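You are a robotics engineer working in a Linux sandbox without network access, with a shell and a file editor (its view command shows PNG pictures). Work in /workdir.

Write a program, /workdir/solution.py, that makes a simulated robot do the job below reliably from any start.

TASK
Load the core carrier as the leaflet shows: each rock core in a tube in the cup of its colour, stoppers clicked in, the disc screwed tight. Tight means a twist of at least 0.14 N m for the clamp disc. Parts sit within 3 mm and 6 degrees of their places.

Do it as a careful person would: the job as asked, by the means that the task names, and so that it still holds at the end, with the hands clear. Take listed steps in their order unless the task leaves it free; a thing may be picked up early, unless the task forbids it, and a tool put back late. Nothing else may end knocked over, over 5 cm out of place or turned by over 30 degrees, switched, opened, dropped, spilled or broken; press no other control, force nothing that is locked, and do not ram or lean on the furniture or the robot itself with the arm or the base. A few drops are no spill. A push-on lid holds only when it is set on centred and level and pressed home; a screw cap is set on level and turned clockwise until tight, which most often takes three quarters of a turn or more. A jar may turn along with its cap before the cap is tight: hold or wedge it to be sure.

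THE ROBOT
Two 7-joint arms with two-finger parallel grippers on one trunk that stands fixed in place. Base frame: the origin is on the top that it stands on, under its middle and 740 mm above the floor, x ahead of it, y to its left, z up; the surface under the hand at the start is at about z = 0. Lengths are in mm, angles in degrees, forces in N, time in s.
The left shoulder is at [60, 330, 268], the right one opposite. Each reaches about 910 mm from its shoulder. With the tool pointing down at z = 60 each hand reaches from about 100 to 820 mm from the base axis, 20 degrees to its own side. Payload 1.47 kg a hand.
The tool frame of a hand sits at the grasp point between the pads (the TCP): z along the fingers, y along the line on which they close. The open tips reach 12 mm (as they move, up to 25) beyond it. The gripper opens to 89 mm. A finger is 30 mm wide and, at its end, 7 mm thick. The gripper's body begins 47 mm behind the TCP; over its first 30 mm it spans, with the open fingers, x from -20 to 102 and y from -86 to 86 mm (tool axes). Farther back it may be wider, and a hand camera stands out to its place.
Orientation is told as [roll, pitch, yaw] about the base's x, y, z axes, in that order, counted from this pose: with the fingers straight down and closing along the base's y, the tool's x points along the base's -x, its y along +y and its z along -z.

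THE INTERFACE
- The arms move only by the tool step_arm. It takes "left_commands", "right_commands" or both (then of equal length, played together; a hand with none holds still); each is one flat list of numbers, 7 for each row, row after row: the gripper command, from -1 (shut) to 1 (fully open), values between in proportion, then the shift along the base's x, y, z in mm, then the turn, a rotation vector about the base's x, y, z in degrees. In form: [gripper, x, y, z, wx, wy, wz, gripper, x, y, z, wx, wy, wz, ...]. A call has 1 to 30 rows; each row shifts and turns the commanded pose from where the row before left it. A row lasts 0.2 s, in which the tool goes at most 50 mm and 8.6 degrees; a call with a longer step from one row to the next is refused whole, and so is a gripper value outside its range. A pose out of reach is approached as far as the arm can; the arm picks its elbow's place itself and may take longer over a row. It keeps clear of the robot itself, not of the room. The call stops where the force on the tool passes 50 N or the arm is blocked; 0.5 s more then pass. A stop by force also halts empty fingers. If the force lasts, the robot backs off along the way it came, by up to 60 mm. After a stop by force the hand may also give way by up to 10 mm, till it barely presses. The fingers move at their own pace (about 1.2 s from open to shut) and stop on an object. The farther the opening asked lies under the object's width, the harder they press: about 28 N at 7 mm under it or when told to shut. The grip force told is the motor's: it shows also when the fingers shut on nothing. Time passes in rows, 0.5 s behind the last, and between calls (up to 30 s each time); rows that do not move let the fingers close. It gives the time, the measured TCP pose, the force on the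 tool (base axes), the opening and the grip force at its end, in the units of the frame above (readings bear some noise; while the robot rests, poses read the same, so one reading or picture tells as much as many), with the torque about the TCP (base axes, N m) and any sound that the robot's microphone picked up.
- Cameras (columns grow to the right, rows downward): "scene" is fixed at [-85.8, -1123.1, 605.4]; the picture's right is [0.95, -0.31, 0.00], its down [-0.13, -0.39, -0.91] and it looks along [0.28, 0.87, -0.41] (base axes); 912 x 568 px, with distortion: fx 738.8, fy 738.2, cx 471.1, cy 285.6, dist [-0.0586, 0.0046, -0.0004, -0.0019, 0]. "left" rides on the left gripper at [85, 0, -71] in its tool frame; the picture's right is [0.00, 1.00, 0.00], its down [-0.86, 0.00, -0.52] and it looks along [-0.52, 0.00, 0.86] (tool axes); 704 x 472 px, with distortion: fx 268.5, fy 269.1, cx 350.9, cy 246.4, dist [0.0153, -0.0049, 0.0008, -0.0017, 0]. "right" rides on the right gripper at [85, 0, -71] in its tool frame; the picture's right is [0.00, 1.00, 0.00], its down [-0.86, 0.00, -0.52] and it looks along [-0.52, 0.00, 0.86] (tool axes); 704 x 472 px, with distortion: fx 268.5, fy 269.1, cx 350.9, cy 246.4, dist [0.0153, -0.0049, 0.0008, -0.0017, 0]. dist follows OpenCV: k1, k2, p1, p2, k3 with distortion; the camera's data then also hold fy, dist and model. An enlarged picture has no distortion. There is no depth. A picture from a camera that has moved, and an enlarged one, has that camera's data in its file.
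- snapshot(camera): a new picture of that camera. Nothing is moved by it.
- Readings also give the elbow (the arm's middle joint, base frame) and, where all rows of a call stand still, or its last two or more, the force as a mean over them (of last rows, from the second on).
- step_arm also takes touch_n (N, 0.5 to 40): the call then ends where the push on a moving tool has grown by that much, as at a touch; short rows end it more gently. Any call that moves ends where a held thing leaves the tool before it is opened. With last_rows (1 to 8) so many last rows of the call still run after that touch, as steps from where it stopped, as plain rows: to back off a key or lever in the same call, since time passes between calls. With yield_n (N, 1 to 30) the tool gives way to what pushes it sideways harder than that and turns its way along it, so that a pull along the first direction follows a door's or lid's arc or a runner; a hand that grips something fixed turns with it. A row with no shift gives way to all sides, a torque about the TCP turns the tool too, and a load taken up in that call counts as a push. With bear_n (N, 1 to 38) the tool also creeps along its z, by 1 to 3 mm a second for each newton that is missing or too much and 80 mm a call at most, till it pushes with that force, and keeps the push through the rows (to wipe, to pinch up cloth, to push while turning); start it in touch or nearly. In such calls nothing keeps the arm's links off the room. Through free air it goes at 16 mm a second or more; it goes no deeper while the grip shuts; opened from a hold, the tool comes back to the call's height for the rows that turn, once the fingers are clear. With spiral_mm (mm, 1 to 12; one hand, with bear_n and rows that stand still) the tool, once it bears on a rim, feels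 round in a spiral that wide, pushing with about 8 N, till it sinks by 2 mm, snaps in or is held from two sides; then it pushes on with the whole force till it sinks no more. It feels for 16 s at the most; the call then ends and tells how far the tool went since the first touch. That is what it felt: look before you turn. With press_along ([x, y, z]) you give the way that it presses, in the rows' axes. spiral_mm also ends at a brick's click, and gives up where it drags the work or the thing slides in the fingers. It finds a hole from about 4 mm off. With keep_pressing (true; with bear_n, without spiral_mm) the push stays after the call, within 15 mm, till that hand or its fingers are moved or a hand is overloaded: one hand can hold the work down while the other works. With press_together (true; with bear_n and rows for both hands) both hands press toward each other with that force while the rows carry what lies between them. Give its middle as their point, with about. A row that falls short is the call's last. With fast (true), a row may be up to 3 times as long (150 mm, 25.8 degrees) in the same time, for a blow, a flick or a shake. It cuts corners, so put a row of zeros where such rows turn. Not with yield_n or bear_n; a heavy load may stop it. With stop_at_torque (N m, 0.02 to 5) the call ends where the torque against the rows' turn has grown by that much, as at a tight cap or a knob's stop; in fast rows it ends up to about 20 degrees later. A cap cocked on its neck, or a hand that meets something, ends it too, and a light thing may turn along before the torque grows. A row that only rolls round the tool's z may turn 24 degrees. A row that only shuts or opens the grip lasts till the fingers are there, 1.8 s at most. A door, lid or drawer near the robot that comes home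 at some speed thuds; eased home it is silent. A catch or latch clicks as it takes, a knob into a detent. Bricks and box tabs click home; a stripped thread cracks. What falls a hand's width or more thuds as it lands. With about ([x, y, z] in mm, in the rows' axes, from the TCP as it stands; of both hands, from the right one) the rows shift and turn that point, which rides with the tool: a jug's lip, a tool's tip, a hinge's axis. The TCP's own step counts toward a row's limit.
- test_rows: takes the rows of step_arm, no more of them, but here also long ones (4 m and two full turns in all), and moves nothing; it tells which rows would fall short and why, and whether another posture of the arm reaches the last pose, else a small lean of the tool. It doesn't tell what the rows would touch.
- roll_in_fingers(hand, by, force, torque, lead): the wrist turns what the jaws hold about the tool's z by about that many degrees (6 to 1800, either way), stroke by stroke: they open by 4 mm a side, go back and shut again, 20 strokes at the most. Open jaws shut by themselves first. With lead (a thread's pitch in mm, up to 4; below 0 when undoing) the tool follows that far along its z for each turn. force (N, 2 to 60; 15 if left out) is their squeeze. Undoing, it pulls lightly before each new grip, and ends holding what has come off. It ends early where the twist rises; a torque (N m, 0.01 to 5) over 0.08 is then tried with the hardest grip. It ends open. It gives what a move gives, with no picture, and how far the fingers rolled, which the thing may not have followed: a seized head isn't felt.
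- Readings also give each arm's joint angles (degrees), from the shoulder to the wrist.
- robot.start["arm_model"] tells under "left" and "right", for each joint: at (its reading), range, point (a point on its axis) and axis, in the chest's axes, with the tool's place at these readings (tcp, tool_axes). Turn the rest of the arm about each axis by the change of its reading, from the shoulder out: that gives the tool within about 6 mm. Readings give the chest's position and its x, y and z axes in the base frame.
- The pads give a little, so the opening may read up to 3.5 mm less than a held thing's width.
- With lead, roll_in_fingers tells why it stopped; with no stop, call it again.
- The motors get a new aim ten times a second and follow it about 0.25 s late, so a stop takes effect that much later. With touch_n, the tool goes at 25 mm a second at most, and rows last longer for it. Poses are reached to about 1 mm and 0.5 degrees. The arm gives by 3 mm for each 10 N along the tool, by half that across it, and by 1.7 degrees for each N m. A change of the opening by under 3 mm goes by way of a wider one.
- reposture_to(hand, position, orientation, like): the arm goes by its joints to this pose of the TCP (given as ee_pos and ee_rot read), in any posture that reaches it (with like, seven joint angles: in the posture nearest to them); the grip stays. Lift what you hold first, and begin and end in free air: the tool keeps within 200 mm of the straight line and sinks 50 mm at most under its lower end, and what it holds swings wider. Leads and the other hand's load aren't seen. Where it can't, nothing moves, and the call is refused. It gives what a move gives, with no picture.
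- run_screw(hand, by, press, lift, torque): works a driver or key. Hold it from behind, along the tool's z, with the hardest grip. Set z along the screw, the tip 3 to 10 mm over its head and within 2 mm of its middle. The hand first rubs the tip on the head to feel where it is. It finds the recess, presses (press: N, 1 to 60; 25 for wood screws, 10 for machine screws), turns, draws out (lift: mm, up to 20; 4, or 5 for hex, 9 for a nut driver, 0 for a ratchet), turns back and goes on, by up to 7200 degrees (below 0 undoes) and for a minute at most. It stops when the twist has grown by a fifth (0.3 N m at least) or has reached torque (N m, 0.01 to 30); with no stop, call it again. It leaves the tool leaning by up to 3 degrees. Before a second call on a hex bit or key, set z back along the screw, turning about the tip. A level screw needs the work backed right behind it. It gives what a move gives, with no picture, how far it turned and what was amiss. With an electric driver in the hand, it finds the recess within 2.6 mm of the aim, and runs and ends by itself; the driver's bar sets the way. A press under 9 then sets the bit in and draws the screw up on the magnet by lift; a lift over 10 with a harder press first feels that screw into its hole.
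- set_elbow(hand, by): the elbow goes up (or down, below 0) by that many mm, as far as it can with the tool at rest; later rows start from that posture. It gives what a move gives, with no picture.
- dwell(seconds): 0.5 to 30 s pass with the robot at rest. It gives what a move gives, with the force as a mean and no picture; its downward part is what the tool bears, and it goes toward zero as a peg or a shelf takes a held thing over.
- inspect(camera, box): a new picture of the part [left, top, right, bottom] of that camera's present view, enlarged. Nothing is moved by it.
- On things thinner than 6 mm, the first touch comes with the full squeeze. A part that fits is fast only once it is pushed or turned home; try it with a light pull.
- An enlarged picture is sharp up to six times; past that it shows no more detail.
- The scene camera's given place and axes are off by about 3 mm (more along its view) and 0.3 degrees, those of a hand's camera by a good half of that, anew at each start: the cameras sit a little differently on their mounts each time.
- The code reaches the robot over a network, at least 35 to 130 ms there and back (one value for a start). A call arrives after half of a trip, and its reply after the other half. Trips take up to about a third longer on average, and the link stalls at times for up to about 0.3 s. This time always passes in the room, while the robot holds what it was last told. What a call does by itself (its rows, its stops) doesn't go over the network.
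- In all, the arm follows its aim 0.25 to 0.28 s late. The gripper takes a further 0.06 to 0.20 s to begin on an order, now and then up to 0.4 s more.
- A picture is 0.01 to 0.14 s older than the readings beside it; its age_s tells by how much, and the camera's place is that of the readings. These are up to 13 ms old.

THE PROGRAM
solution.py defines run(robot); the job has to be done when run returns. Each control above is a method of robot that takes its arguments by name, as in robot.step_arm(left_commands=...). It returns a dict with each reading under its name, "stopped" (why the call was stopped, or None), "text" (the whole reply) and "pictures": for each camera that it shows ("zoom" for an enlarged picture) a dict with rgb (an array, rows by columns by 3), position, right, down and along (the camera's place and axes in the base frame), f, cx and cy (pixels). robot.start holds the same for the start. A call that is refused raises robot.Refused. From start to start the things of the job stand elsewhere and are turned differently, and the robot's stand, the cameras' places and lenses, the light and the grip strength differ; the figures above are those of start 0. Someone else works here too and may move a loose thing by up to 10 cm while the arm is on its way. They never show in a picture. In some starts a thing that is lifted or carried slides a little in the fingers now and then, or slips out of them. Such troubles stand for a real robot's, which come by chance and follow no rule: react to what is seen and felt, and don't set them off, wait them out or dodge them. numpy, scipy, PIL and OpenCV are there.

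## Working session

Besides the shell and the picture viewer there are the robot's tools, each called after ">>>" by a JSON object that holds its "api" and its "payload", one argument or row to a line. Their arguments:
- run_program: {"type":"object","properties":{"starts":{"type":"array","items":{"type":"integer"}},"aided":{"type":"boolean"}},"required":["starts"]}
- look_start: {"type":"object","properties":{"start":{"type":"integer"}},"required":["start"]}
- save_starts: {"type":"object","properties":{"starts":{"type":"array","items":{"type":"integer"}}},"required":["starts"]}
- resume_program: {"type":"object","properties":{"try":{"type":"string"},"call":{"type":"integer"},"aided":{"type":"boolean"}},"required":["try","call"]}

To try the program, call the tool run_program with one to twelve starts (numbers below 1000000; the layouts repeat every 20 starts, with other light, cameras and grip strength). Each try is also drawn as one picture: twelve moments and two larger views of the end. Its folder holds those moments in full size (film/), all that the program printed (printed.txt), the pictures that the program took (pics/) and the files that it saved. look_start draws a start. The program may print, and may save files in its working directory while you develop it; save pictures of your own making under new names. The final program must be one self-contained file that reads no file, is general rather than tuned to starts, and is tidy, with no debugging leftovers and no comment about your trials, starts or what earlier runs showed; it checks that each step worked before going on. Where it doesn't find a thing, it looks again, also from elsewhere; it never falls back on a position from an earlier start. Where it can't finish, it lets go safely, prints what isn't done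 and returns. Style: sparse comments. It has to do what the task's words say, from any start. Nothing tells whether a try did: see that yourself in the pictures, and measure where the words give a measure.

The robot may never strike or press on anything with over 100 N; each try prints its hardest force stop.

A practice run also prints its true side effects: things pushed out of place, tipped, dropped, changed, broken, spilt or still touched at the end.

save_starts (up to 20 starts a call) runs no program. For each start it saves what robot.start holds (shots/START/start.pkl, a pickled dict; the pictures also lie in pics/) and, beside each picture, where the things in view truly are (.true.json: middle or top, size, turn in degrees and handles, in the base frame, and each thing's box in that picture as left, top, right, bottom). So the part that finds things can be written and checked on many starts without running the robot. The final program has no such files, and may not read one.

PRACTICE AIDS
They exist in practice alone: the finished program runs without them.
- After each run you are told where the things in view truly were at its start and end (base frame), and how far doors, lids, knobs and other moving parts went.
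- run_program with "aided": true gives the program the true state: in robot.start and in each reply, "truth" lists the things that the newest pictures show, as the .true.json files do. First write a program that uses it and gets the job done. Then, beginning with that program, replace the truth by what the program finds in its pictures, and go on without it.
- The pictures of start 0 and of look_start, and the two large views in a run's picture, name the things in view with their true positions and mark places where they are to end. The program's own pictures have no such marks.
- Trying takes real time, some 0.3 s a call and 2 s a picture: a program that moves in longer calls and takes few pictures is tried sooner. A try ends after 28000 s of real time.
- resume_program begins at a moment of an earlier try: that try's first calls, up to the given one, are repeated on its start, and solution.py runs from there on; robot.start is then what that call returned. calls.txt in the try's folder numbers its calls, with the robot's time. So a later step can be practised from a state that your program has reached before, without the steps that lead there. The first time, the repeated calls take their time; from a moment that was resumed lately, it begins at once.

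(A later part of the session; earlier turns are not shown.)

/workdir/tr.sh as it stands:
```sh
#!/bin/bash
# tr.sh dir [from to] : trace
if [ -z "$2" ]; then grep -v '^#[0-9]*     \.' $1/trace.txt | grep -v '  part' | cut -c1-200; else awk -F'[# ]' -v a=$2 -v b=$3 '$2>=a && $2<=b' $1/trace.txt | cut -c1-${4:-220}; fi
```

```bash
cd /workdir && cat src/g_room.py src/h_plan.py src/z_dev.py
```

```text
# ---------------------------------------------------------------- the room

FIELD = (-90, -660), (660, 660)
SEAT_HEIGHTS = {TUBE: 6, CORE: 10, STOPPER: 57, DISC: 76}
MOUTHS = {TUBE: 26, CORE: 64, STOPPER: 64, DISC: 95}  # the height of what a part goes into or onto


class Room:
    """What is known of the table and of all that is on it."""

    def __init__(self, arms):
        self.arms = arms
        self.centre, self.yaw = None, 0.0
        self.leaflet = self.table = None
        self.parts = []
        self.filled = dict.fromkeys(CUPS, 0)
        self.clamped = False

    def seat(self, kind, colour=None):
        """A part at its place in the carrier."""
        at = self.centre + (turn(Z, self.yaw) @ CUPS[colour] if colour else 0)
        return Body(SHAPES[kind], at_height(at, SEAT_HEIGHTS[SHAPES[kind]]), kind=kind)

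    def contents(self):
        bodies = [self.seat(kind, colour) for colour, count in self.filled.items()
                  for kind in ("tube", colour, "stopper")[:count]]
        return bodies + [self.seat("disc")] * self.clamped

    def fill(self, colour, part):
        if colour is None:
            self.clamped = True
        else:
            self.filled[colour] += 1 + bool(part.core)

    def open_seats(self, kind):
        """The colours of the cups that this kind of part would go to next."""
        if kind == "disc":
            return [None] * (min(self.filled.values()) == 3)
        return [colour for colour, count in self.filled.items() if ("tube", colour, "stopper", "")[count] == kind]

    def strays(self):
        """The parts that lie loose on the carrier."""
        return [part for part in self.parts if self.from_plate(part.middle[None])[0] < -4]

    def in_hand(self):
        return [arm.load.placed(arm.pos, arm.R) for arm in self.arms if arm.load]

    def carrier(self):
        return carrier_bodies(self.centre, self.yaw) + self.contents()

    def from_plate(self, points):
        """Level distance to the carrier's plate."""
        x, y, _ = ((points - self.centre) @ turn(Z, self.yaw)).T
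        return np.max([x - 60, -72 - x, np.abs(y) - 60], axis=0)

    def from_leaflet(self, points):
        """Distance to the leaflet, which leans back from its foot, and to the wall behind it."""
        if self.leaflet is None:
            return np.full(len(points), np.inf)
        foot, yaw = self.leaflet
        u, v, z = ((points - foot) @ turn(Z, yaw)).T
        return np.minimum(np.max([np.abs(v) - 213, (0.51 * z - u) / 1.12 - 3, z - 268], axis=0), 180 - u)

    def free(self, points, margin=0):
        """Whether points lie on the open table top, so far from all fixed things."""
        flat = np.reshape(points, (-1, 3)) * [1, 1, 0]
        stand = np.array(STAND)
        space = np.min([-(flat[:, :2] @ self.table[:, :2].T + self.table[:, 2]).max(1) - 4, self.from_leaflet(flat),
                        self.from_plate(flat) + 4,
                        (np.linalg.norm(flat[:, None, :2] - stand[:, :2], axis=2) - stand[:, 2]).min(1)], axis=0)
        return (space > 4 + margin).reshape(np.shape(points)[:-1])

    def posts(self, without=None):
        """All upright obstacles but the given body and what it goes into."""
        bodies = [b for b in self.parts if without is None or gap(b.middle, without.middle) > 8]
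        bodies += [b for b in self.carrier() if without is None or gap(b.middle, without.middle) > 3]
        return np.array(STAND + [post for body in bodies for post in body.posts()])

    def clearance(self, spheres, posts):
        points, r = spheres[:, :3], spheres[:, 3]
        floor = np.where(self.from_plate(points) < r + 1.5, 5, 0)
        below = (points[:, 2] - r - floor) * np.where(r < 6, 6, 1)  # fingertips may come nearer to it than the rest
        return min(clear_of_posts(spheres, posts), clear_of_spheres(spheres, MAST), below.min(),
                   (self.from_leaflet(points) - r).min())

    def missing(self, kind):
        """How many parts of this kind are not accounted for."""
        total = 4 if kind in ("tube", "stopper") else 1
        return total - sum(kind in (body.kind, body.core) for body in self.parts + self.contents() + self.in_hand())

    def lost(self):
        return sum(max(0, self.missing(kind)) for kind in SHAPES)

    def around(self, body):
        """The things that may hide this one."""
        carrier = [b for b in self.carrier() if gap(self.centre, body.middle) < 200]
        return carrier + [b for b in self.parts if b is not body and 15 < gap(b.middle, body.middle) < 120]

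    def update(self, views, low=FIELD[0], high=FIELD[1]):
        """Takes over the upright parts that the views show, and drops those whose place is seen empty."""
        found = find_parts(Plan(views, low, high), self.free, self.carrier())
        kept = [old for old in self.parts if not any(seen_empty(view, old) for view in views)]
        self.parts = separate(found + kept, lambda b: 99 if b.studied else b.score * b.detail)

    def suspects(self, views):
        """What the views show that may be a missing part."""
        known = [b for b in self.parts if b.studied or b.score > 0.5] + self.carrier() + stand_bodies()
        plan = Plan([view.without(known) for view in views], *FIELD)
        return [b for kind in SHAPES if self.missing(kind) > 0 for b in find_fallen(plan, kind, self.free, self.carrier())]

    def near(self, body, within):
        """The known part that is nearest to this body and looks like it."""
        parts = [b for b in self.parts if b.kind in lookalikes(body.kind) and gap(b.middle, body.middle) < within]
        return min(parts, key=lambda b: gap(b.middle, body.middle), default=None)

    def exchange(self, old, new):
        self.parts = separate([b for b in self.parts if b is not old] + [new] * bool(new), lambda b: b is new)


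# ---------------------------------------------------------------- planning

# Width between the pads, and the height up an upright part that the fingertips come down to.
GRIPS = {TUBE: (28, 36), CORE: (20, 32), STOPPER: (29, 9), DISC: (32, 7)}


def held_by_top(part, slant, low):
    """The part in the tool frame, with the tool at this angle to its axis and the fingertips so low on it."""
    sin, cos = np.sin(np.radians(slant)), np.cos(np.radians(slant))
    axis = np.array([sin, 0, -cos])
    low += (15 - 14 * abs(sin)) * abs(sin) * (part.shape is DISC)
    return replace(part, origin=np.array([-14 * sin, 0, tip_reach(GRIPS[part.shape][0])]) - low * axis, axis=axis)


def held_across(part, slant, along, space):
    """The same for a fallen part, taken so far along it; the pads' lower corner goes by space under its axis."""
    axis = turn(Y, -slant) @ -Z
    lean = np.radians(slant - np.sign(slant) * part.tilt)
    sin, cos = abs(np.sin(lean)), np.cos(lean)
    out = np.clip(15 - (space - 5.5 * cos) / (sin + 1e-6), 0, 10)
    deep = min(12, (space - (15 - out) * sin) / cos)
    at = np.array([-np.sign(lean) * out, 0, tip_reach(GRIPS[part.shape][0]) - deep])
    return replace(part, origin=at - along * axis, axis=axis) if deep > 2.4 else None


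def grips(part):
    """Ways to hold a part, each with its cost."""
    shape, ways = part.shape, []
    if part.tilt < 55:
        ways += [(held_by_top(part, a, GRIPS[shape][1]), abs(a) / 3) for a in (0, 15, -15, 30, -30, 42, -42)]
        ways.append((held_by_top(part, 0, shape.height - 5), 25))
    if part.upright or shape is DISC:
        return ways
    for a in (15, 25, 35, 40, 45, 50, 55, 70, 90, 110, 125, 132, 140, 160, 180):
        if not -10 < part.tilt - a < 56:
            continue
        # Up to 55 degrees the part can be stood up; one that is upside down is first laid on its side.
        cost = abs(a - part.tilt / 2) / 4 if a < 56 else abs(a - 128) / 4 if a < 146 and part.tilt > 135 else 30
        alongs = {TUBE: (34, 48, 14), CORE: (26, 37, 12), STOPPER: (13 + 2 * part.axis[2],)}[shape]
        for (i, along), shallow, sign in product(enumerate(alongs), (0, 1), (1, -1)):
            space = shape.radius - 7.3 if shallow else (part.origin + along * part.axis)[2] - 2.2
            ways.append((held_across(part, sign * a, along, space), cost + 8 * i + 10 * shallow))
    return [(load, cost) for load, cost in ways if load]


def pose_for(load, body, yaw):
    """The tool pose with this yaw that lays the load over the body."""
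    def frame(axis, side):
        side = unit(side - side @ axis * axis)
        return np.column_stack([np.cross(side, axis), side, axis])

    R = frame(body.axis, heading(yaw + 90)) @ frame(load.axis, Y).T
    return body.origin - R @ load.origin, R


def raised(pose, z):
    return at_height(pose[0], z), pose[1]


@dataclass
class Stop:
    """A pose that a hand comes down to, with its fingers' opening and the part that they work on."""
    pose: tuple
    opening: float
    body: Body = None
    merit: float = 0.0
    colour: str = None


class Planner:
    def __init__(self, rig, room):
        self.rig, self.room = rig, room

    def stops(self, arm, load, body, opening):
        """The ways to have the load at the body's place with room for the hand, best first."""
        posts, hand, stops = self.room.posts(body), hand_spheres(opening), []
        other = column(self.rig.other(arm).shoulder)
        for yaw in body.yaws(self.room.yaw):
            p, R = pose = pose_for(load, body, yaw)
            twist, wrist = abs(arm.twist(p, R)), gap(p - 300 * R[:, 2], arm.shoulder)
            if R[2, 2] > -0.55 or twist > 168 or not 195 < wrist < 720:
                continue
            spheres = moved(hand, p, R)
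            room = min(self.room.clearance(spheres, posts), clear_of_spheres(spheres[:17] + [0, 0, 100, 0], other))
            if room > 1.5:
                merit = min(room, 9) - max(0, twist - 110) / 15 - max(0, 270 - wrist) / 8 - max(0, wrist - 500) / 40
                stops.append(Stop(pose, opening, body, merit - twist / 200))
        return sorted(stops, key=lambda stop: -stop.merit)

    def roomy(self, arm, stop):
        """Whether the whole arm has ample room at this stop."""
        q = arm.upright_posture(*stop.pose) if stop.merit > 5 else None
        return q is not None and self.room.clearance(arm.link_spheres(q)[1:], self.room.posts()) > 30

    def walk(self, arm, q, poses, spheres, posts, margin):
        """The joint angles after these poses, or None if the arm would not pass freely."""
        other = self.rig.other(arm)
        others = np.vstack([other.link_spheres(other.joints), moved(hand_spheres(89), other.pos, other.R)[:17]])
        for p, R in poses:
            q = arm.solve(q, p, R, 5)
            if q is None:
                return None
            hand, links = moved(spheres, p, R), arm.link_spheres(q)
            if (self.room.clearance(hand, posts) < margin or self.room.clearance(links[1:], posts) < min(margin, 8)
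                    or clear_of_spheres(np.vstack([hand, links]), others) < min(margin, 8)):
                return None
        return q

    def sweeps_free(self, arm, q0, q1):
        """Whether the arm passes well clear of all things when its joints go straight from q0 to q1."""
        posts, hand = self.room.posts(), hand_spheres(89)
        return all(self.room.clearance(np.vstack([moved(hand, *arm.forward(q)[:2]), arm.link_spheres(q)[1:]]), posts) > 25
                   for q in np.linspace(q0, q1, 12))

    def routes(self, arm, q, start, stop, load=None):
        """Yields ways up from start, across and down to the stop, each with its last joint angles."""
        posts, hand = self.room.posts(), hand_spheres(stop.opening)
        laden = hand if load is None else np.vstack([hand, load.spheres()])

        def outward(pose):
            p, R = pose
            return at_height(arm.shoulder + max(340, gap(p, arm.shoulder)) * heading(arm.azimuth(p)), p[2]), R

        def lifted(pose, height):
            below = moved(laden, *pose)
            return pose[0] + max(0, height - (below[:, 2] - below[:, 3]).min()) * Z, pose[1]

        for height, detour, curved in ((72, 0, 0), (88, 0, 0), (112, 0, 0), (112, 0, 1), (112, 1, 1), (200, 0, 1),
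                                       (200, 1, 1)):
            first, last = lifted(start, height), lifted(stop.pose, height)
            corners = [first, outward(first), outward(last), last] if detour else [first, last]
            up, down = line(start, first), line(last, stop.pose, 20)
            across = [pose for a, b in zip(corners, corners[1:]) for pose in swing(arm, a, b, curved)]
            end = q
            for leg in ((up, hand, posts, -np.inf), (across, laden, posts, 8),
                        (down, hand, self.room.posts(stop.body), 1)):
                if end is not None:
                    end = self.walk(arm, end, *leg)
            if end is not None:
                yield [up, across, down], end

    def route(self, arm, stops, tries=12):
        """The first of these stops that the hand can get to, and the poses that lead over it."""
        ways = ((stop, legs) for stop in stops if arm.upright_posture(*stop.pose) is not None
                for legs, _ in self.routes(arm, arm.joints, (arm.pos, arm.R), stop, arm.load))
        return next(((stop, up + across) for stop, (up, across, down) in islice(ways, tries)
                     if arm.in_reach([up, across, down])), None)

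    def round_trip(self, arm, stop, load, onward):
        """The poses that lead over a stop, provided that the hand gets on from there with the load."""
        if arm.upright_posture(*stop.pose) is None:
            return None
        for legs, q in islice(self.routes(arm, arm.joints, (arm.pos, arm.R), stop), 3):
            if arm.in_reach(legs):
                ways = (way for goal in onward for way, _ in islice(self.routes(arm, q, stop.pose, goal, load), 3))
                return legs[0] + legs[1] if any(arm.in_reach(legs + way) for way in islice(ways, 4)) else None
        return None


# DEV
import json as _json, time as _time
np.set_printoptions(precision=2, suppress=True, linewidth=200)
_KIND={'core tube':'tube','tube stopper':'stopper','clamp disc':'disc','red rock core':'red','green rock core':'green','black rock core':'black','white rock core':'white'}
DROP=(0.3,0.35,0.45,0.8); DROP_AT=(10,100); SEED=1; ABORT=2
_LOG={'views':[], 'truth':[], 'n':0}
_T=open('trace.txt','w')
def _fmt(a): return ' '.join('%.2f'%x if isinstance(x,(float,np.floating)) else str(x) for x in a)
def dev_print(*a): _T.write('#%d '%_LOG['n']+_fmt(a)+'\n'); _T.flush()
_print=print
def print(*a): _print('#%d'%_LOG['n'],*a); dev_print(*a)
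def dev_call(rig,name,k,r):
    _LOG['n']+=1
    if r.get('truth'): _LOG['truth']=r['truth']
    side=k.get('hand') or k.get('camera') or ('left' if 'left_commands' in k else 'right')
    extra=[l for l in r['text'].split('\n') if not l.startswith(('left','right','chest','time_s','stopped'))]
    if name=='test_rows':
        if 'fall short' in r['text']: dev_print('  test',side,r['text'][r['text'].find('('):][:90])
    elif name not in('snapshot','inspect'):
        opts={a:b for a,b in k.items() if 'commands' not in a and a not in('like','position','orientation')}
        g=lambda n:np.array(r[side+'_'+n])
        dev_print('    .',name[:6],side[0],len(k.get(side+'_commands',[]))//7,opts or '',r['time_s'],g('ee_pos'),g('ee_rot'),'F',g('ft_force'),g('opening'),g('joint angles').round().astype(int),r['stopped'] or '',extra or '')
def dev_view(arm,v):
    _LOG['views'].append(dict(n=_LOG['n'],side=arm.side,p=list(arm.pos),R=arm.R.tolist(),opening=arm.opening,mount=list(arm.mount),table=None if arm.table_tint is None else [float(x) for x in arm.table_tint],truth=_LOG['truth'],
        load=None if arm.load is None else [arm.load.kind,list(arm.load.origin),list(arm.load.axis)]))
    _json.dump(_LOG['views'],open('views.json','w'))
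def _true(p):
    T=[t for t in _LOG['truth'] if t['name'] in _KIND]
    return min(T,key=lambda t:np.linalg.norm(t['centre']-p)) if T else None
def dev_parts(job):
    r=job.room; dev_print('room',r.centre,r.yaw,r.leaflet)
    for b in r.parts:
        if not b.upright: dev_print('FALLEN',b.kind,b.middle,b.axis,round(b.score,2))
    for b in r.parts: dev_print('  part',b.kind,b.origin,b.axis if not b.upright else '',b.score,b.detail)
    kinds=sorted(b.kind for b in r.parts)
    if len(kinds)+sum(r.filled.values())!=13: dev_print('PARTS',{k:r.missing(k) for k in SHAPES if r.missing(k)})
def dev_part(tag,job,arm,b):
    t=_true(b.middle); dev_print(tag,b.kind,b.origin,b.score,*((_KIND[t['name']],'err',(b.middle-t['centre'])@arm.R) if t else ()))
def dev_held(tag,arm):
    arm.look(arm.pos+arm.R@arm.load.middle,130 if arm.load.shape is DISC else 90)
def dev_seated(job,seat,found):
    t=_true(seat.middle)
    dev_print('seated',seat.kind,found.score,*((t['name'],t['centre']-seat.middle,t.get('tilt')) if t else ()))
def dev_study(job,b):
    if not convincing(b): return dev_print('STUDY nothing',b.score)
    t=_true(b.middle); print('STUDY',b.kind,b.middle.round(),'tilt',round(b.tilt),round(b.score,2),*((_KIND[t['name']],'err',(b.middle-t['centre']).round(1),t['tilt']) if t else ()))
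def dev_carrier(job,views):
    r=job.room; _LOG['views'][-1]['search']=dict(k=len(views),centre=list(r.centre),yaw=r.yaw,filled=dict(r.filled),missing=[k for k in SHAPES if r.missing(k)>0],parts=[(b.kind,list(b.origin),list(b.axis)) for b in r.parts])
    _json.dump(_LOG['views'],open('views.json','w')); print('CARRIER SEARCH',[k for k in SHAPES if r.missing(k)>0]); _LOG['searches']=_LOG.get('searches',0)+1
def dev_abort(job,tries):
    _LOG['stuck']=_LOG.get('stuck',0)+1 if job.lost else 0
    if _LOG['stuck']>=ABORT: raise Trouble('dev abort')
def dev_carry(job,arm,found):
    if 'rng' not in _LOG: _LOG['rng']=np.random.default_rng(int(abs(job.rig.robot.start['left_ee_pos'][0])*10)+SEED)
    rng=_LOG['rng']; stage=min(job.room.filled.values())
    if rng.random()>=DROP[stage]: return
    poses=found[1]; end=poses[-1][0]; far=rng.uniform(*DROP_AT)
    i=next(k for k,(p,R) in enumerate(poses) if gap(p,end)<=far+1e-6 and p[2]>end[2]-1)
    kind=arm.load.kind; arm.load=None
    g=(GRIPS[SHAPES[kind]][0]+8)/44.5-1
    steps=arm.steps(poses)
    arm.rig.call('step_arm',**{arm.side+'_commands':[float(v) for k,s in list(enumerate(steps))[:30] for v in (g if k>=i else -1,*s)]})
    arm.grip=g; arm.rest()
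    raise Trouble(f'DEV dropped {kind} {gap(poses[i][0],end):.0f} before')
def dev_end(job):
    print('END',job.room.filled,job.room.clamped,job.rig.state['time_s'],'cpu',round(_time.process_time()))
```

```bash
cd /workdir && cat src/i_job.py
```

```text
# ---------------------------------------------------------------- the job

# The left hand's x, y, z, yaw and lean for looking the table over; the right hand mirrors them.
SURVEY = ((400, 350, 290, 25, 0), (370, 310, 260, 20, 35), (400, 110, 290, 0, 0), (330, 100, 260, 0, 35))
WIDER_SURVEY = ((150, 640, 230, 90, 20), (330, 520, 230, 50, 0), (400, 330, 210, 30, -10), (400, 100, 200, -10, -10),
                (230, 110, 220, -25, 10))


def euler(R):
    return [float(v) for v in Rotation.from_matrix(R @ DOWN).as_euler("xyz", degrees=True)]


def lowest(pose, opening):
    spheres = moved(hand_spheres(opening), *pose)
    return (spheres[:, 2] - spheres[:, 3]).min()


def at_seat(part, seat):
    return part.tilt < 5 and gap(part.origin, seat.origin) < 3 and abs(part.origin[2] - seat.origin[2]) < 1.5


def landing(load, p, azimuth=0):
    """The load on the table, upright if its grip allows, raised as far as the hand needs."""
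    body = resting(load.kind, p, 90 if load.axis[2] < -0.55 else 0 if load.axis[2] < 0.82 else -90, azimuth)
    pose = max((pose_for(load, body, yaw) for yaw in body.yaws(0)[:2]), key=lambda pose: -pose[1][2, 2])
    spheres = moved(hand_spheres(GRIPS[load.shape][0]), *pose)
    drop = max(0, (np.where(spheres[:, 3] < 6, 0.6, 4) + spheres[:, 3] - spheres[:, 2]).max())
    return replace(body.placed(drop * Z), core=load.core), drop


class Job:
    def __init__(self, robot):
        self.rig = Rig(robot)
        self.room = Room(self.rig.arms)
        self.planner = Planner(self.rig, self.room)
        self.active = None
        self.lost = self.attempts = 0

    # ------------------------------------------------------------ moving

    def parking(self, arm):
        return at_height(arm.shoulder + 330 * heading(45 * arm.sign), 300), tool(65 * arm.sign)

    def unfold(self):
        """Brings both arms from wherever they start to their sides, elbows up."""
        for arm in sorted(self.rig.arms, key=lambda arm: -arm.sign * arm.pos[1]):
            arm.go(at_height(arm.pos, 360))
            arm.go(at_height(arm.shoulder + 330 * heading(arm.azimuth(arm.pos)), 360))
            self.straighten(arm, *raised(self.parking(arm), 360))
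            arm.go(*self.parking(arm))

    def straighten(self, arm, p, R):
        self.rig.call("reposture_to", hand=arm.side, position=p.tolist(), orientation=euler(R),
                      like=arm.upright_posture(p, R).tolist())

    def travel(self, arm, stops):
        """Moves over the best of these stops that can be reached, and returns it."""
        self.use(arm)
        found = self.planner.route(arm, stops)
        if found is None:
            raise Trouble(f"the {arm.side} hand finds no way")
        arm.follow(found[1])
        return found[0]

    def park(self, arm):
        self.travel(arm, [Stop(self.parking(arm), arm.opening)])
        self.straighten(arm, *self.parking(arm))
        self.active = None

    def use(self, arm):
        """Makes room for this arm, and brings its elbow back on top if that has wandered."""
        if self.active not in (None, arm):
            self.park(self.active)
        self.active = arm
        if abs(arm.joints[2]) < 45 or arm.load:
            return
        p, R = raised((arm.pos, arm.R), max(arm.pos[2], 230))
        upright = arm.upright_posture(p, R)
        q = self.planner.walk(arm, arm.joints, line((arm.pos, R), (p, R)), hand_spheres(89), self.room.posts(), -99)
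        if upright is not None and q is not None and self.planner.sweeps_free(arm, q, upright):
            arm.go(p, R)
            self.straighten(arm, p, R)

    # ------------------------------------------------------------ looking

    def look_over(self, poses=SURVEY):
        views = []
        for arm in sorted(self.rig.arms, key=lambda arm: arm is not self.active):
            if self.room.centre is not None:
                self.travel(arm, [Stop(raised((arm.pos, arm.R), max(arm.pos[2], 160)), arm.opening)])
            arm.set_opening(89)
            for x, y, z, yaw, lean in poses:
                pose = np.array([x, arm.sign * y, z], float), tool(arm.sign * yaw, lean)
                try:
                    if self.room.centre is None:
                        arm.follow(swing(arm, (arm.pos, arm.R), pose, True))
                    else:
                        self.travel(arm, [Stop(pose, 89)])
                except Trouble as trouble:
                    print(trouble)
                    continue
                views.append((arm, arm.look()))
            if self.room.centre is None:
                arm.follow(swing(arm, (arm.pos, arm.R), self.parking(arm), True))
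        return views

    def survey(self):
        room = self.room
        views = self.look_over()
        plan = Plan([view for _, view in views], *FIELD)
        carrier = find_carrier(plan)
        if carrier is None:
            raise Trouble("the carrier is not to be seen")
        room.centre, room.yaw = carrier
        room.table, room.leaflet = find_table(plan), find_leaflet(plan)
        room.update(plan.views)
        self.calibrate()
        for arm, view in views:
            view.remount(arm.mount)
        room.parts = []
        room.update(plan.views)
        dev_parts(self)  # DEV

    def viewpoints(self, arm, at, height, twist):
        """Stops that show a point, with the wrist's twist near the given one."""
        stops = []
        for back in (0, 40, 80, -30):
            for turned in range(-45, 46, 15):
                R = tool(arm.azimuth(at) + 180 + twist + turned)
                p = at_height(at, height) + back * R[:, 0]
                if abs(arm.twist(p, R)) < 165 and gap(p, arm.shoulder) > 245:
                    stops.append(Stop((p, R), 89, merit=-abs(back) - abs(turned)))
        return sorted(stops, key=lambda stop: -stop.merit)

    def views_round(self, arm, at, height, width):
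        """Enlarged views of a point from three sides."""
        views = []
        for twist in (120, 0, -120):
            try:
                arm.go(*self.travel(arm, self.viewpoints(arm, at, height, twist * arm.sign)).pose)
                if arm.opening < 80:
                    arm.set_opening(89)
            except Trouble:
                continue
            views.append(arm.look(at, width))
        return views

    def close_views(self, at, height, width):
        views = []
        for arm in sorted(self.rig.arms, key=lambda arm: abs(gap(arm.shoulder, at) - 430) - 100 * (arm is self.active)):
            if len(views) < 2:
                views += self.views_round(arm, at, height, width)
        return views

    def calibrate(self):
        """Finds the carrier's exact place and each camera's offset from views of it from all round."""
        room, rows, seen, yaws = self.room, [], [], []
        for i, arm in enumerate(self.rig.arms):
            for view in self.views_round(arm, room.centre + 15 * Z, 145, 160):
                centre, yaw, match = fit_carrier(view, room.centre, room.yaw)
                dev_print("carrier", arm.side, centre, yaw, match)  # DEV
                if match > 0.35:
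                    ray = unit(centre - view.eye)
                    weight = (np.eye(3) - 0.7 * np.outer(ray, ray)) / 0.15
                    row = np.zeros((3, 8))
                    row[:2, :2], row[:, 2 + 3 * i:5 + 3 * i] = np.eye(2), -view.hand_R
                    rows.append(weight @ row)
                    seen.append(weight @ centre)
                    yaws.append(yaw)
        if len(rows) < 2:
            raise Trouble("the carrier could not be seen from near")
        x = np.linalg.lstsq(np.vstack([*rows, np.eye(8)[2:] / 2.5]), np.r_[np.concatenate(seen), np.zeros(6)])[0]
        room.centre, room.yaw = at_height(x, 0), float(np.mean(yaws))
        self.rig.arms[0].mount, self.rig.arms[1].mount = x[2:5], x[5:]
        dev_print("calibrated", x, room.yaw, (np.vstack(rows) @ x - np.concatenate(seen)) * 0.15)  # DEV

    def study(self, part):
        """Looks at a fallen part from near, to see exactly how it lies."""
        room = self.room
        views = self.close_views(part.middle, 115 + part.middle[2] / 2, 150 if part.shape is DISC else 120)
        found = replace(scrutinise(views, part, room.around(part)), studied=True)
        room.exchange(part, found if convincing(found) else None)
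        dev_study(self, found)  # DEV
        for colour in room.open_seats(found.kind):
            if convincing(found) and at_seat(found, room.seat(found.kind, colour)):
                room.exchange(found, None)
                room.fill(colour, found)

    def search_table(self, poses):
        room = self.room
        views = [view for _, view in self.look_over(poses)]
        if poses is SURVEY:
            room.parts = [part for part in room.parts if part.studied]
        room.update(views)
        dev_parts(self)  # DEV
        for suspect in room.suspects(views):
            if room.missing(suspect.kind) > 0:
                self.study(suspect)

    def search_carrier(self):
        room = self.room
        views = self.close_views(room.centre + 35 * Z, 190, 260)
        dev_carrier(self, views)  # DEV
        for kind in SHAPES:
            if room.missing(kind) > 0 and len(views) > 1:
                known = room.carrier() + [b for b in room.parts if gap(b.middle, room.centre) < 140]
                suspect = find_astray(views, resting(kind, room.centre), 76, (18, 44, 70, 96), known)
                if suspect.score > 0.2:
                    self.study(suspect)

    def take_stock(self):
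        """Searches for parts that have gone from their places, and studies those that have fallen."""
        room = self.room
        for part in [part for part in room.parts if not part.studied and (part.tilt > 5 or part in room.strays())]:
            self.study(part)
        if room.lost() > self.lost or not any(part.kind in self.due() for part in room.parts):
            self.search_table(SURVEY)
            if room.lost():
                self.search_carrier()
            if room.lost():
                self.search_table(WIDER_SURVEY)
        self.lost = room.lost()

    def glance(self, arm):
        """Updates the parts round the hand from one picture."""
        view = arm.look()
        self.room.update([view], arm.pos[:2] - 190, arm.pos[:2] + 190)
        return view

    # ------------------------------------------------------------ picking up

    def goal(self, load, colour):
        """Where the load is let go; a core drops the rest of its way."""
        seat = self.room.seat(load.kind, colour)
        if load.shape is CORE:
            seat = seat.placed((65 - lowest(pose_for(load, seat, 0), 20)) * Z)
        return seat

    def deliveries(self, arm, load):
        """Stops that bring the load to a place of its own in the carrier, best first."""
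        if load.axis[2] > (-0.98 if load.shape is DISC else -0.82):
            return []
        stops, width = [], GRIPS[load.shape][0]
        taken = [part.core for part in self.room.parts if part.core != load.core]
        for colour in [c for c in self.room.open_seats(load.kind) if c not in taken and (load.core or c) == c]:
            goal = self.goal(load, colour)
            fits = goal.origin[2] + 5 < MOUTHS[load.shape] - 1 < lowest(pose_for(load, goal, 0), width)
            if not fits and load.shape is not DISC:
                continue
            for stop in self.planner.stops(arm, load, goal, width + 10):
                stop.colour = colour
                stops.append(stop)
        return sorted(stops, key=lambda stop: -stop.merit)

    def choose(self, parts, to_carrier):
        """The arm, the grip and the stop for taking one of these parts, and the way there; or None."""
        options, delivered = [], {}
        for arm, part in product(self.rig.arms, parts):
            for load, cost in grips(part):
                key = (arm, part.kind, part.core, *load.origin, *load.axis)
                stops = self.planner.stops(arm, load, part, GRIPS[part.shape][0] + (15 if cost < 20 else 9))[:4]
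                if stops and key not in delivered:
                    delivered[key] = self.deliveries(arm, load) if to_carrier else []
                for stop in stops:
                    merit = stop.merit - cost + 2 * (arm is self.active)
                    if delivered[key]:
                        onward = sorted(delivered[key], key=lambda s: gap(s.body.middle, part.middle) / 40 - s.merit)
                        options.append((merit + onward[0].merit, arm, load, stop, onward[:6]))
                    options.append((merit - 12 - 3 * landing(load, Z)[1], arm, load, stop, None))
        options.sort(key=lambda option: -option[0])
        for merit, arm, load, stop, onward in options[:80]:
            self.use(arm)
            path = self.planner.round_trip(arm, stop, load, onward or islice(self.placings(arm, load, stop.body), 6))
            dev_print("option", arm.side, load.kind, stop.body.origin, round(merit, 1), load.axis, yaw_of(stop.pose[1]), bool(onward), bool(path))  # DEV
            if path:
                return arm, load, stop, path
        return None

    def examine(self, arm, expected):
        """The part as the hand sees it from above, provided that it is as expected."""
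        room = self.room
        self.glance(arm)
        known = room.near(expected, 15)
        if known is None:
            raise Trouble(f"the {expected.kind} is not where it was")
        view = arm.look(known.middle, 150 if known.shape is DISC else 110)
        if known.studied:
            part = locate([view], known, 4, room.around(known))
        else:
            part = recognise([view], known, room.around(known), 7)
        dev_part("hover", self, arm, part)  # DEV
        if not convincing(part):
            self.study(known)
            raise Trouble(f"the {expected.kind} is not as it was")
        room.exchange(known, replace(part, detail=3))
        if part.kind != expected.kind or part.axis @ expected.axis < 0.9 or gap(part.middle, expected.middle) > 10:
            raise Trouble(f"the {expected.kind} is not as it was")
        return part

    def fetch(self, arm, load, stop, path):
        """Takes the part at this stop."""
        (p, R), width = stop.pose, GRIPS[load.shape][0]
        arm.follow(path)
        arm.set_opening(stop.opening)
        hover = p + max(74 - lowest(stop.pose, stop.opening), 40) * Z, R
        arm.go(*hover)
        part = self.examine(arm, stop.body)
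        p, R = pose_for(load, part, yaw_of(R))
        if self.room.clearance(moved(hand_spheres(stop.opening), p, R), self.room.posts(part)) < 0.5:
            raise Trouble(f"something is too near the {load.kind}")
        arm.settle(at_height(p, arm.pos[2]), R, 1.5)
        if arm.feel(p, R, 5):
            arm.go(*hover)
            self.glance(arm)
            raise Trouble(f"the fingers met something at the {load.kind}")
        arm.settle(p, R, 1.0)
        part = locate([arm.look(part.middle, 130 if load.shape is DISC else 95)], part, 3, self.room.around(part))
        dev_part("down", self, arm, part)  # DEV
        if not convincing(part):
            arm.go(*hover)
            self.glance(arm)
            raise Trouble(f"the {load.kind} is not between the fingers")
        p, R = pose_for(load, part, yaw_of(R))
        arm.settle(p, R, 0.9)
        arm.set_opening(0)
        if abs(arm.opening - width + 0.8) > 3:
            arm.set_opening(stop.opening)
            raise Trouble(f"the fingers did not close on the {load.kind}")
        self.room.exchange(self.room.near(part, 15), None)
        arm.load = part.placed(-arm.pos @ arm.R, arm.R.T)
        arm.load.origin[1] = 0
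        arm.load.axis = unit(arm.load.axis * [1, 0, 1])
        dev_held("closed", arm)  # DEV

    def check_load(self, arm):
        """Makes sure that the part is still in the fingers, and sees how it sits there."""
        load = arm.load
        view = arm.look(arm.pos + arm.R @ load.middle, 130 if load.shape is DISC else 90)
        near, far = locate_held(view, load), locate_held(view, load, True)
        dev_print("held", load.kind, "was", float(Outline(view, [load.placed(arm.pos, arm.R)]).search(0, 0.33)[1]), "near", near.origin - load.origin, near.axis - load.axis, near.score, "far", far.origin - load.origin, far.axis - load.axis, far.score)  # DEV

    # ------------------------------------------------------------ putting down

    def let_go(self, arm):
        arm.set_opening(GRIPS[arm.load.shape][0] + 10)
        arm.load = None

    def landings(self, load, p):
        """The load at p: on its end, or else lying so that it can be stood up next."""
        if abs(landing(load, p)[0].axis[2]) > 0.9:
            return [landing(load, p)[0]]
        bodies = [landing(load, p, azimuth)[0] for azimuth in range(0, 360, 30)]
        return [b for b in bodies if any(self.planner.roomy(arm, stop) for grip, cost in grips(b) if cost < 1
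                                         for arm in self.rig.arms for stop in self.planner.stops(arm, grip, b, 45))]

    def placings(self, arm, load, near):
        """Stops that put the load on free table, where the hand that best reaches the carrier can take it."""
        room = self.room
        best = min(self.rig.arms, key=lambda a: abs(gap(a.shoulder, room.centre) - 430))
        spots = np.array([(x, y, 0.0) for x in range(160, 520, 25) for y in range(-475, 476, 25)])
        spots = [p for p in spots[room.free(spots, load.shape.radius + 25)]
                 if all(270 < gap(p, a.shoulder) < 620 for a in (arm, best))]

        def cost(p):
            space = min([gap(p, b.middle) - b.shape.radius for b in room.parts] + [200]) - load.shape.radius
            return gap(p, near.middle) + 20 * max(0, 50 - space) + 2 * max(0, 230 - p[0])

        for p in sorted(spots, key=cost)[:40:2]:
            for body in self.landings(load, p):
                yield from self.planner.stops(arm, load, body, GRIPS[load.shape][0] + 10)[:2]

    def set_down(self, arm):
        room, load = self.room, arm.load
        stop = self.travel(arm, self.placings(arm, load, load.placed(arm.pos, arm.R)))
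        arm.go(stop.pose[0] + 66 * Z, stop.pose[1])
        self.check_load(arm)
        self.glance(arm)
        if any(gap(b.middle, stop.body.middle) < b.shape.radius + load.shape.radius + 20 for b in room.parts):
            raise Trouble("the spot on the table is taken")
        p, R = pose_for(arm.load, stop.body, yaw_of(arm.R))
        arm.feel(p + 5 * Z, R, 3) or arm.feel(p - 1.5 * Z, R, 2, 1)
        self.let_go(arm)
        room.parts.append(replace(stop.body, score=0.4, detail=0.1, studied=bool(load.core)))

    def sunk(self, arm, body):
        """How far the load's foot is below that of the body."""
        return body.origin[2] - (arm.pos + arm.R @ arm.load.origin)[2]

    def deliver(self, arm, stop):
        """Puts the load into its place."""
        shape, seat = arm.load.shape, stop.body
        over = (MOUTHS[shape] - seat.origin[2]) * Z
        arm.go(stop.pose[0] + over + 14 * Z, stop.pose[1])
        self.check_load(arm)
        p, R = pose_for(arm.load, seat, yaw_of(stop.pose[1]))
        arm.settle(p + over + 4 * Z, R, 0.45)
        self.rig.heard.clear()
        if shape is STOPPER:
            arm.feel(p - 3 * Z, R, 14, 1.2)
            dev_print("stopper", self.sunk(arm, seat), self.rig.heard, arm.force)  # DEV
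            if not self.rig.heard:
                arm.bear(14, spiral_mm=3)
                dev_print("stopper", self.sunk(arm, seat), self.rig.heard, arm.force)  # DEV
        else:
            depth = -5.5 if shape is DISC else -0.5 if shape is TUBE else 0
            arm.feel(p - depth * Z - (shape is DISC) * Z - (shape is TUBE) * 1.5 * Z, R, 8, 2)
            dev_print("inserted", self.sunk(arm, seat), arm.force)  # DEV
            if self.sunk(arm, seat) < depth - 2:
                arm.feel(p - depth * Z - (shape is DISC) * Z - (shape is TUBE) * 1.5 * Z, R, 12, 1)
                dev_print("again", self.sunk(arm, seat), arm.force)  # DEV
            if self.sunk(arm, seat) < depth - 8:
                arm.bear(8, spiral_mm=4)
                dev_print("spiral", self.sunk(arm, seat), arm.force, self.rig.state["text"][-200:])  # DEV
            if self.sunk(arm, seat) < depth - 3:
                raise Trouble(f"the {arm.load.kind} does not go in")
        if shape is DISC:
            self.screw(arm)
        load, seat = arm.load, self.room.seat(arm.load.kind, stop.colour)
        self.let_go(arm)
        arm.go(arm.pos + (102 - lowest((arm.pos, arm.R), arm.opening) + 10 * (shape is DISC)) * Z)
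        at = at_height(seat.origin, 45 + 35 * (shape is DISC))
        if not (self.seated([arm.look(at, 140)], seat) or self.seated(self.close_views(at, 150, 140), seat)):
            raise Trouble(f"the {seat.kind} is not seen in its place")
        self.room.fill(stop.colour, load)

    def seated(self, views, seat):
        found = locate(views, seat, 0, self.room.carrier())
        dev_seated(self, seat, found)  # DEV
        return found.score > {TUBE: 0.5, CORE: 0.33, STOPPER: 0.42, DISC: 0.5}[seat.shape] and gap(found.origin, seat.origin) < 3

    def screw(self, arm):
        for _ in range(4):
            reply = self.rig.call("roll_in_fingers", hand=arm.side, by=720, force=20, torque=0.22, lead=1.5)
            if "torque asked" in (reply["stopped"] or ""):
                return
        raise Trouble("the disc does not come tight")

    # ------------------------------------------------------------ the steps

    def due(self):
        """The kinds of part that the leaflet asks for next."""
        stage = min(self.room.filled.values())
        return (["tube"], [c for c, count in self.room.filled.items() if count == 1], ["stopper"], ["disc"])[stage]

    def make_way(self, parts):
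        """The choice for taking away a part that stands in the way of these, from the table or out of its cup."""
        room = self.room
        choice = self.choose([b for b in room.parts if any(0 < gap(b.middle, p.middle) < 90 for p in parts)], False)
        if choice or not room.strays():
            return choice
        stray = room.strays()[0]
        for colour in sorted(CUPS, key=lambda colour: gap(room.seat("tube", colour).middle, stray.middle))[:3]:
            tube = replace(room.seat("tube", colour), studied=True, core=colour * (room.filled[colour] == 2))
            choice = room.filled[colour] in (1, 2) and self.choose([tube], False)
            if choice:
                room.filled[colour], stray.studied = 0, False
                room.parts.append(tube)
                return choice
        return None

    def pick_up(self):
        """Takes a part that has strayed onto the carrier, or else one that is due."""
        strays = self.room.strays()
        parts = strays or [part for part in self.room.parts if part.kind in self.due()]
        if not parts:
            raise Trouble(f"no {self.due()[0]} is to be seen")
        choice = self.choose(parts, all(part.kind in self.due() for part in parts)) or self.make_way(parts)
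        if choice is None:
            raise Trouble(f"no hand gets at the {parts[0].kind}")
        self.fetch(*choice)
        self.attempts = 0

    def advance(self):
        if self.active is None or self.active.load is None:
            self.take_stock()
            if self.room.clamped:
                return
            self.pick_up()
        arm = self.active
        self.attempts += 1
        wanted = arm.load.kind in self.due() and self.attempts < 4 and not self.room.strays()
        found = wanted and self.planner.route(arm, self.deliveries(arm, arm.load))
        if found:
            dev_carry(self, arm, found)  # DEV
            arm.follow(found[1])
            self.deliver(arm, found[0])
        else:
            self.set_down(arm)

    def work(self):
        self.unfold()
        self.survey()
        tries = most = 0
        while not self.room.clamped:
            try:
                self.advance()
            except Trouble as trouble:
                print("TROUBLE", trouble)
            done = len(self.room.contents())
            tries, most = (0, done) if done > most else (tries + 1, most)
            if tries > 18:
                raise Trouble("too many tries")
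            dev_abort(self, tries)  # DEV
        self.park(self.active)


def run(robot):
    job = Job(robot)
    try:
        job.work()
    except Trouble as trouble:
        print("Not finished:", trouble)
    dev_end(job)  # DEV
```

>>> {"api": "run_program", "payload": {
  "starts": [66],
  "aided": true
}}

```text
start 66: the program ran to its end; ended at 845 s after 788 calls; force stops 0; side effects: none; picture: runs/016_start66/film.png
truly, at the start (base frame, mm): core tube middle [355.0, 247.0, 29.0], turned -64.0 degrees; red rock core middle [333.0, -278.0, 22.0], turned 99.0 degrees; black rock core middle [344.0, -157.0, 22.0], turned 4.0 degrees; core tube middle [455.0, 151.0, 29.0], turned -51.0 degrees; white rock core middle [356.0, -47.0, 22.0], turned -177.0 degrees; core tube middle [464.0, 298.0, 29.0], turned -71.0 degrees; green rock core middle [404.0, -94.0, 22.0], turned -22.0 degrees; tube stopper middle [201.0, 88.0, 10.0], turned -132.0 degrees; tube stopper middle [382.0, 166.0, 10.0], turned -126.0 degrees; tube stopper middle [324.0, 128.0, 10.0], turned 66.0 degrees; tube stopper middle [405.0, 84.0, 10.0], turned 57.0 degrees; clamp disc middle [168.0, -134.0, 12.0], turned -162.0 degrees; core carrier leaflet middle [610.0, 64.0, 133.0], turned -88.0 degrees
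truly, at the end (base frame, mm): core tube middle [299.0, 77.0, 35.0], turned -94.0 degrees; red rock core middle [333.0, -278.0, 22.0], turned 99.0 degrees; core tube middle [299.0, 24.0, 35.0], turned -17.0 degrees; black rock core middle [344.0, -157.0, 22.0], turned 4.0 degrees; core tube middle [350.0, 25.0, 35.0], turned -66.0 degrees; white rock core middle [311.0, 43.0, 68.0], turned -177.0 degrees; core tube middle [351.0, 75.0, 35.0], turned -40.0 degrees; green rock core middle [404.0, -94.0, 22.0], turned -22.0 degrees; tube stopper middle [201.0, 88.0, 10.0], turned -132.0 degrees; tube stopper middle [382.0, 166.0, 10.0], turned -126.0 degrees; tube stopper middle [324.0, 128.0, 10.0], turned 66.0 degrees; tube stopper middle [436.0, 75.0, 10.0], turned 47.0 degrees; clamp disc middle [168.0, -134.0, 12.0], turned -162.0 degrees; core carrier leaflet middle [610.0, 64.0, 133.0], turned -88.0 degrees
#218 TROUBLE DEV dropped white 0 before
#299 STUDY white [380.   8.   2.] tilt 89 0.35 tube err [ 30.  -17.4 -32.6] 0
#788 Not finished: too many tries
#788 END {'black': 1, 'white': 1, 'green': 1, 'red': 1} False 845.1 cpu 104
```

```bash
cd /workdir && ./tr.sh runs/016_start66 | sed -n '1,200p' | awk -F'[# ]' '$2>=205' | head -70
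```

```text
#207 recognise white [357.  -47.3  22. ] [('tube', 90, 0.15), ('tube', 90, 0.15), ('tube', 180, 0.11), ('tube', 0, 0.11), ('white', 0, 0.69), ('white', 90, 0.23), ('white', 90, 0.22)]
#207 hover white [355.85 -46.6    0.  ] 0.69 white err [-0.39 -0.18 -0.  ]
#211 down white [356.22 -46.7    0.  ] 0.83 white err [-0.05 -0.37  0.  ]
#218 TROUBLE DEV dropped white 0 before
#261 room [324.75  50.26   0.  ] 0.08 (array([517.5,  60. ,   0. ]), np.float64(2.0))
#261 PARTS {'white': 1}
#261 fallen white [([-43.0, 357.0, 10.0], 90, 0.42), ([-40.0, -357.0, 10.0], 90, 0.45), ([376.0, 11.0, 10.0], 90, 0.44), ([284.0, -4.0, 10.0], 90, 0.37), ([306.0, -4.0, 10.0], 90, 0.24), ([541.0, -638
#279 recognise white [376.38  91.35   9.75] [('tube', 90, 0.12), ('tube', 90, 0.11), ('tube', 0, 0.09), ('white', 90, 0.17), ('white', 90, 0.17), ('white', 0, 0.11)]
#279 astray white [([398.0, 80.0, 10.0], 85, 0.19), ([400.0, 87.0, 24.0], 32, 0.18), ([398.0, 81.0, 9.0], 94, 0.18), ([360.0, 104.0, 21.0], 14, 0.17), ([393.0, 99.0, 18.0], 58, 0.16)]
#279 free 93.24 [378.89  92.42   3.31] 0.27
#279 STUDY nothing 0.27
#282 recognise white [ -40.12 -357.27    9.75] []
#282 STUDY nothing 0.00
#299 recognise white [376.23  10.5    9.75] [('tube', 90, 0.12), ('tube', 90, 0.12), ('tube', 0, 0.11), ('white', 90, 0.22), ('white', 90, 0.19), ('white', 0, 0.06)]
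#299 astray white [([356.0, 32.0, 16.0], 53, 0.18), ([354.0, 26.0, 7.0], 95, 0.15), ([371.0, -7.0, 21.0], 29, 0.15), ([396.0, 5.0, 13.0], 56, 0.14), ([357.0, 31.0, 19.0], 38, 0.14)]
#299 free 89.24 [379.96   7.64   2.37] 0.35
#299 STUDY white [380.   8.   2.] tilt 89 0.35 tube err [ 30.  -17.4 -32.6] 0
#301 option left stopper [403.5  84.    0. ] -1.10 [ 0.  0. -1.] -194.92 False True
#308 recognise stopper [405.   84.6   9.5] [('stopper', 0, 0.64), ('stopper', 58, 0.46), ('stopper', 58, 0.4), ('stopper', 90, 0.29)]
#308 hover stopper [404.65  84.31   0.  ] 0.64 stopper err [-0.41 -0.21  0.5 ]
#313 down stopper [405.06  84.22   0.  ] 0.77 stopper err [ 0.   -0.23  0.5 ]
#321 held stopper was 0.47 near [-0.75  0.    0.24] [0.01 0.   0.  ] 0.71 far [-0.73 -0.    0.22] [0.01 0.   0.  ] 0.71
#328 option left stopper [435.  75.   0.] -1.00 [ 0.  0. -1.] -209.92 False True
#335 recognise stopper [435.1  75.9   9.5] [('stopper', 0, 0.67), ('stopper', 58, 0.47), ('stopper', 58, 0.42), ('stopper', 90, 0.32)]
#335 hover stopper [434.79  75.49   0.  ] 0.67 stopper err [0.07 0.55 0.5 ]
#339 down stopper [434.91  75.66   0.  ] 0.75 stopper err [0.09 0.33 0.5 ]
#347 held stopper was 0.21 near [-0.23  0.   -0.82] [-0.01  0.   -0.  ] 0.64 far [-0.18  0.   -0.86] [-0.01  0.    0.  ] 0.64
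#354 option left stopper [435.  75.   0.] -1.00 [ 0.  0. -1.] -209.92 False True
#361 recognise stopper [435.5  74.1   9.5] [('stopper', 0, 0.65), ('stopper', 58, 0.48), ('stopper', 90, 0.32), ('stopper', 58, 0.4)]
#361 hover stopper [435.11  74.65   0.  ] 0.65 stopper err [0.27 0.25 0.5 ]
#366 down stopper [435.66  74.47   0.  ] 0.78 stopper err [0.84 0.13 0.5 ]
#375 held stopper was 0.70 near [-0.21  0.    0.33] [-0.02  0.    0.  ] 0.70 far [-0.24 -0.    0.35] [-0.02  0.    0.  ] 0.70
#382 option left stopper [435.  75.   0.] -1.00 [ 0.  0. -1.] -209.92 False True
#389 recognise stopper [436.8  74.3   9.5] [('stopper', 0, 0.66), ('stopper', 58, 0.42), ('stopper', 58, 0.44), ('stopper', 90, 0.33)]
#389 hover stopper [435.87  74.23   0.  ] 0.66 stopper err [0.28 0.73 0.5 ]
#395 down stopper [436.4   74.19   0.  ] 0.75 stopper err [0.76 0.5  0.5 ]
#405 held stopper was 0.39 near [-0.65  0.    0.07] [0.01 0.   0.  ] 0.70 far [-0.62  0.    0.04] [0. 0. 0.] 0.70
#412 option left stopper [435.  75.   0.] -1.00 [ 0.  0. -1.] -209.92 False True
#419 recognise stopper [435.4  75.1   9.5] [('stopper', 0, 0.66), ('stopper', 58, 0.48), ('stopper', 58, 0.38), ('stopper', 90, 0.33)]
#419 hover stopper [435.12  75.22   0.  ] 0.66 stopper err [-0.01 -0.26  0.5 ]
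#423 down stopper [435.51  75.05   0.  ] 0.75 stopper err [ 0.41 -0.3   0.5 ]
#431 held stopper was 0.56 near [-0.34  0.    0.05] [ 0.  0. -0.] 0.64 far [-0.41 -0.    0.12] [0. 0. 0.] 0.64
#438 option left stopper [435.  75.   0.] -1.00 [ 0.  0. -1.] -209.92 False True
#445 recognise stopper [436.3  74.8   9.5] [('stopper', 0, 0.67), ('stopper', 58, 0.48), ('stopper', 90, 0.33), ('stopper', 58, 0.39)]
#445 hover stopper [435.17  74.68   0.  ] 0.67 stopper err [0.3  0.19 0.5 ]
#449 down stopper [435.71  74.66   0.  ] 0.74 stopper err [ 0.78 -0.05  0.5 ]
#458 held stopper was 0.60 near [-0.57  0.    0.21] [0.01 0.   0.  ] 0.76 far [-0.54 -0.    0.19] [0.01 0.   0.  ] 0.76
#465 option left stopper [435.  75.   0.] -1.00 [ 0.  0. -1.] -209.92 False True
#472 recognise stopper [436.1  74.4   9.5] [('stopper', 0, 0.66), ('stopper', 58, 0.44), ('stopper', 58, 0.42), ('stopper', 90, 0.32)]
#472 hover stopper [435.37  74.74   0.  ] 0.66 stopper err [-0.42  0.54  0.5 ]
#476 down stopper [435.67  74.61   0.  ] 0.74 stopper err [-0.09  0.5   0.5 ]
#484 held stopper was 0.59 near [-0.66  0.    0.3 ] [0.01 0.   0.  ] 0.75 far [-0.66 -0.    0.29] [0.01 0.   0.  ] 0.75
#491 option left stopper [435.  75.   0.] -1.00 [ 0.  0. -1.] -209.92 False True
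#498 recognise stopper [436.7  75.6   9.5] [('stopper', 0, 0.67), ('stopper', 58, 0.48), ('stopper', 58, 0.43), ('stopper', 90, 0.32)]
#498 hover stopper [436.21  75.54   0.  ] 0.67 stopper err [0.42 0.29 0.5 ]
#503 down stopper [436.17  75.57   0.  ] 0.75 stopper err [0.36 0.29 0.5 ]
#511 held stopper was 0.55 near [-0.17  0.    0.45] [0.01 0.   0.  ] 0.75 far [-0.14 -0.    0.41] [0.01 0.   0.  ] 0.75
#518 option left stopper [435.  75.   0.] -1.00 [ 0.  0. -1.] -209.92 False True
#525 recognise stopper [435.8  76.1   9.5] [('stopper', 0, 0.67), ('stopper', 58, 0.48), ('stopper', 58, 0.38), ('stopper', 90, 0.32)]
#525 hover stopper [434.87  76.25   0.  ] 0.67 stopper err [-0.24 -0.15  0.5 ]
#530 down stopper [435.29  76.2    0.  ] 0.75 stopper err [ 0.16 -0.32  0.5 ]
#538 held stopper was 0.71 near [-0.72  0.    0.65] [0.01 0.   0.  ] 0.75 far [-0.73  0.    0.66] [0.01 0.   0.  ] 0.75
#545 option left stopper [435.  75.   0.] -1.00 [ 0.  0. -1.] -209.92 False True
#552 recognise stopper [435.   74.5   9.5] [('stopper', 0, 0.67), ('stopper', 58, 0.48), ('stopper', 58, 0.42), ('stopper', 90, 0.32)]
#552 hover stopper [434.44  74.24   0.  ] 0.67 stopper err [-0.6   0.07  0.5 ]
#556 down stopper [435.17  74.26   0.  ] 0.74 stopper err [ 0.02 -0.31  0.5 ]
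#565 held stopper was 0.51 near [-0.57  0.    0.15] [0.01 0.   0.  ] 0.75 far [-0.52 -0.    0.1 ] [0. 0. 0.] 0.75
#572 option left stopper [435.  75.   0.] -1.00 [ 0.  0. -1.] -209.92 False True
#579 recognise stopper [434.6  73.5   9.5] [('stopper', 0, 0.65), ('stopper', 58, 0.48), ('stopper', 58, 0.39), ('stopper', 90, 0.33)]
#579 hover stopper [433.63  73.99   0.  ] 0.65 stopper err [-0.31  0.19  0.5 ]
```

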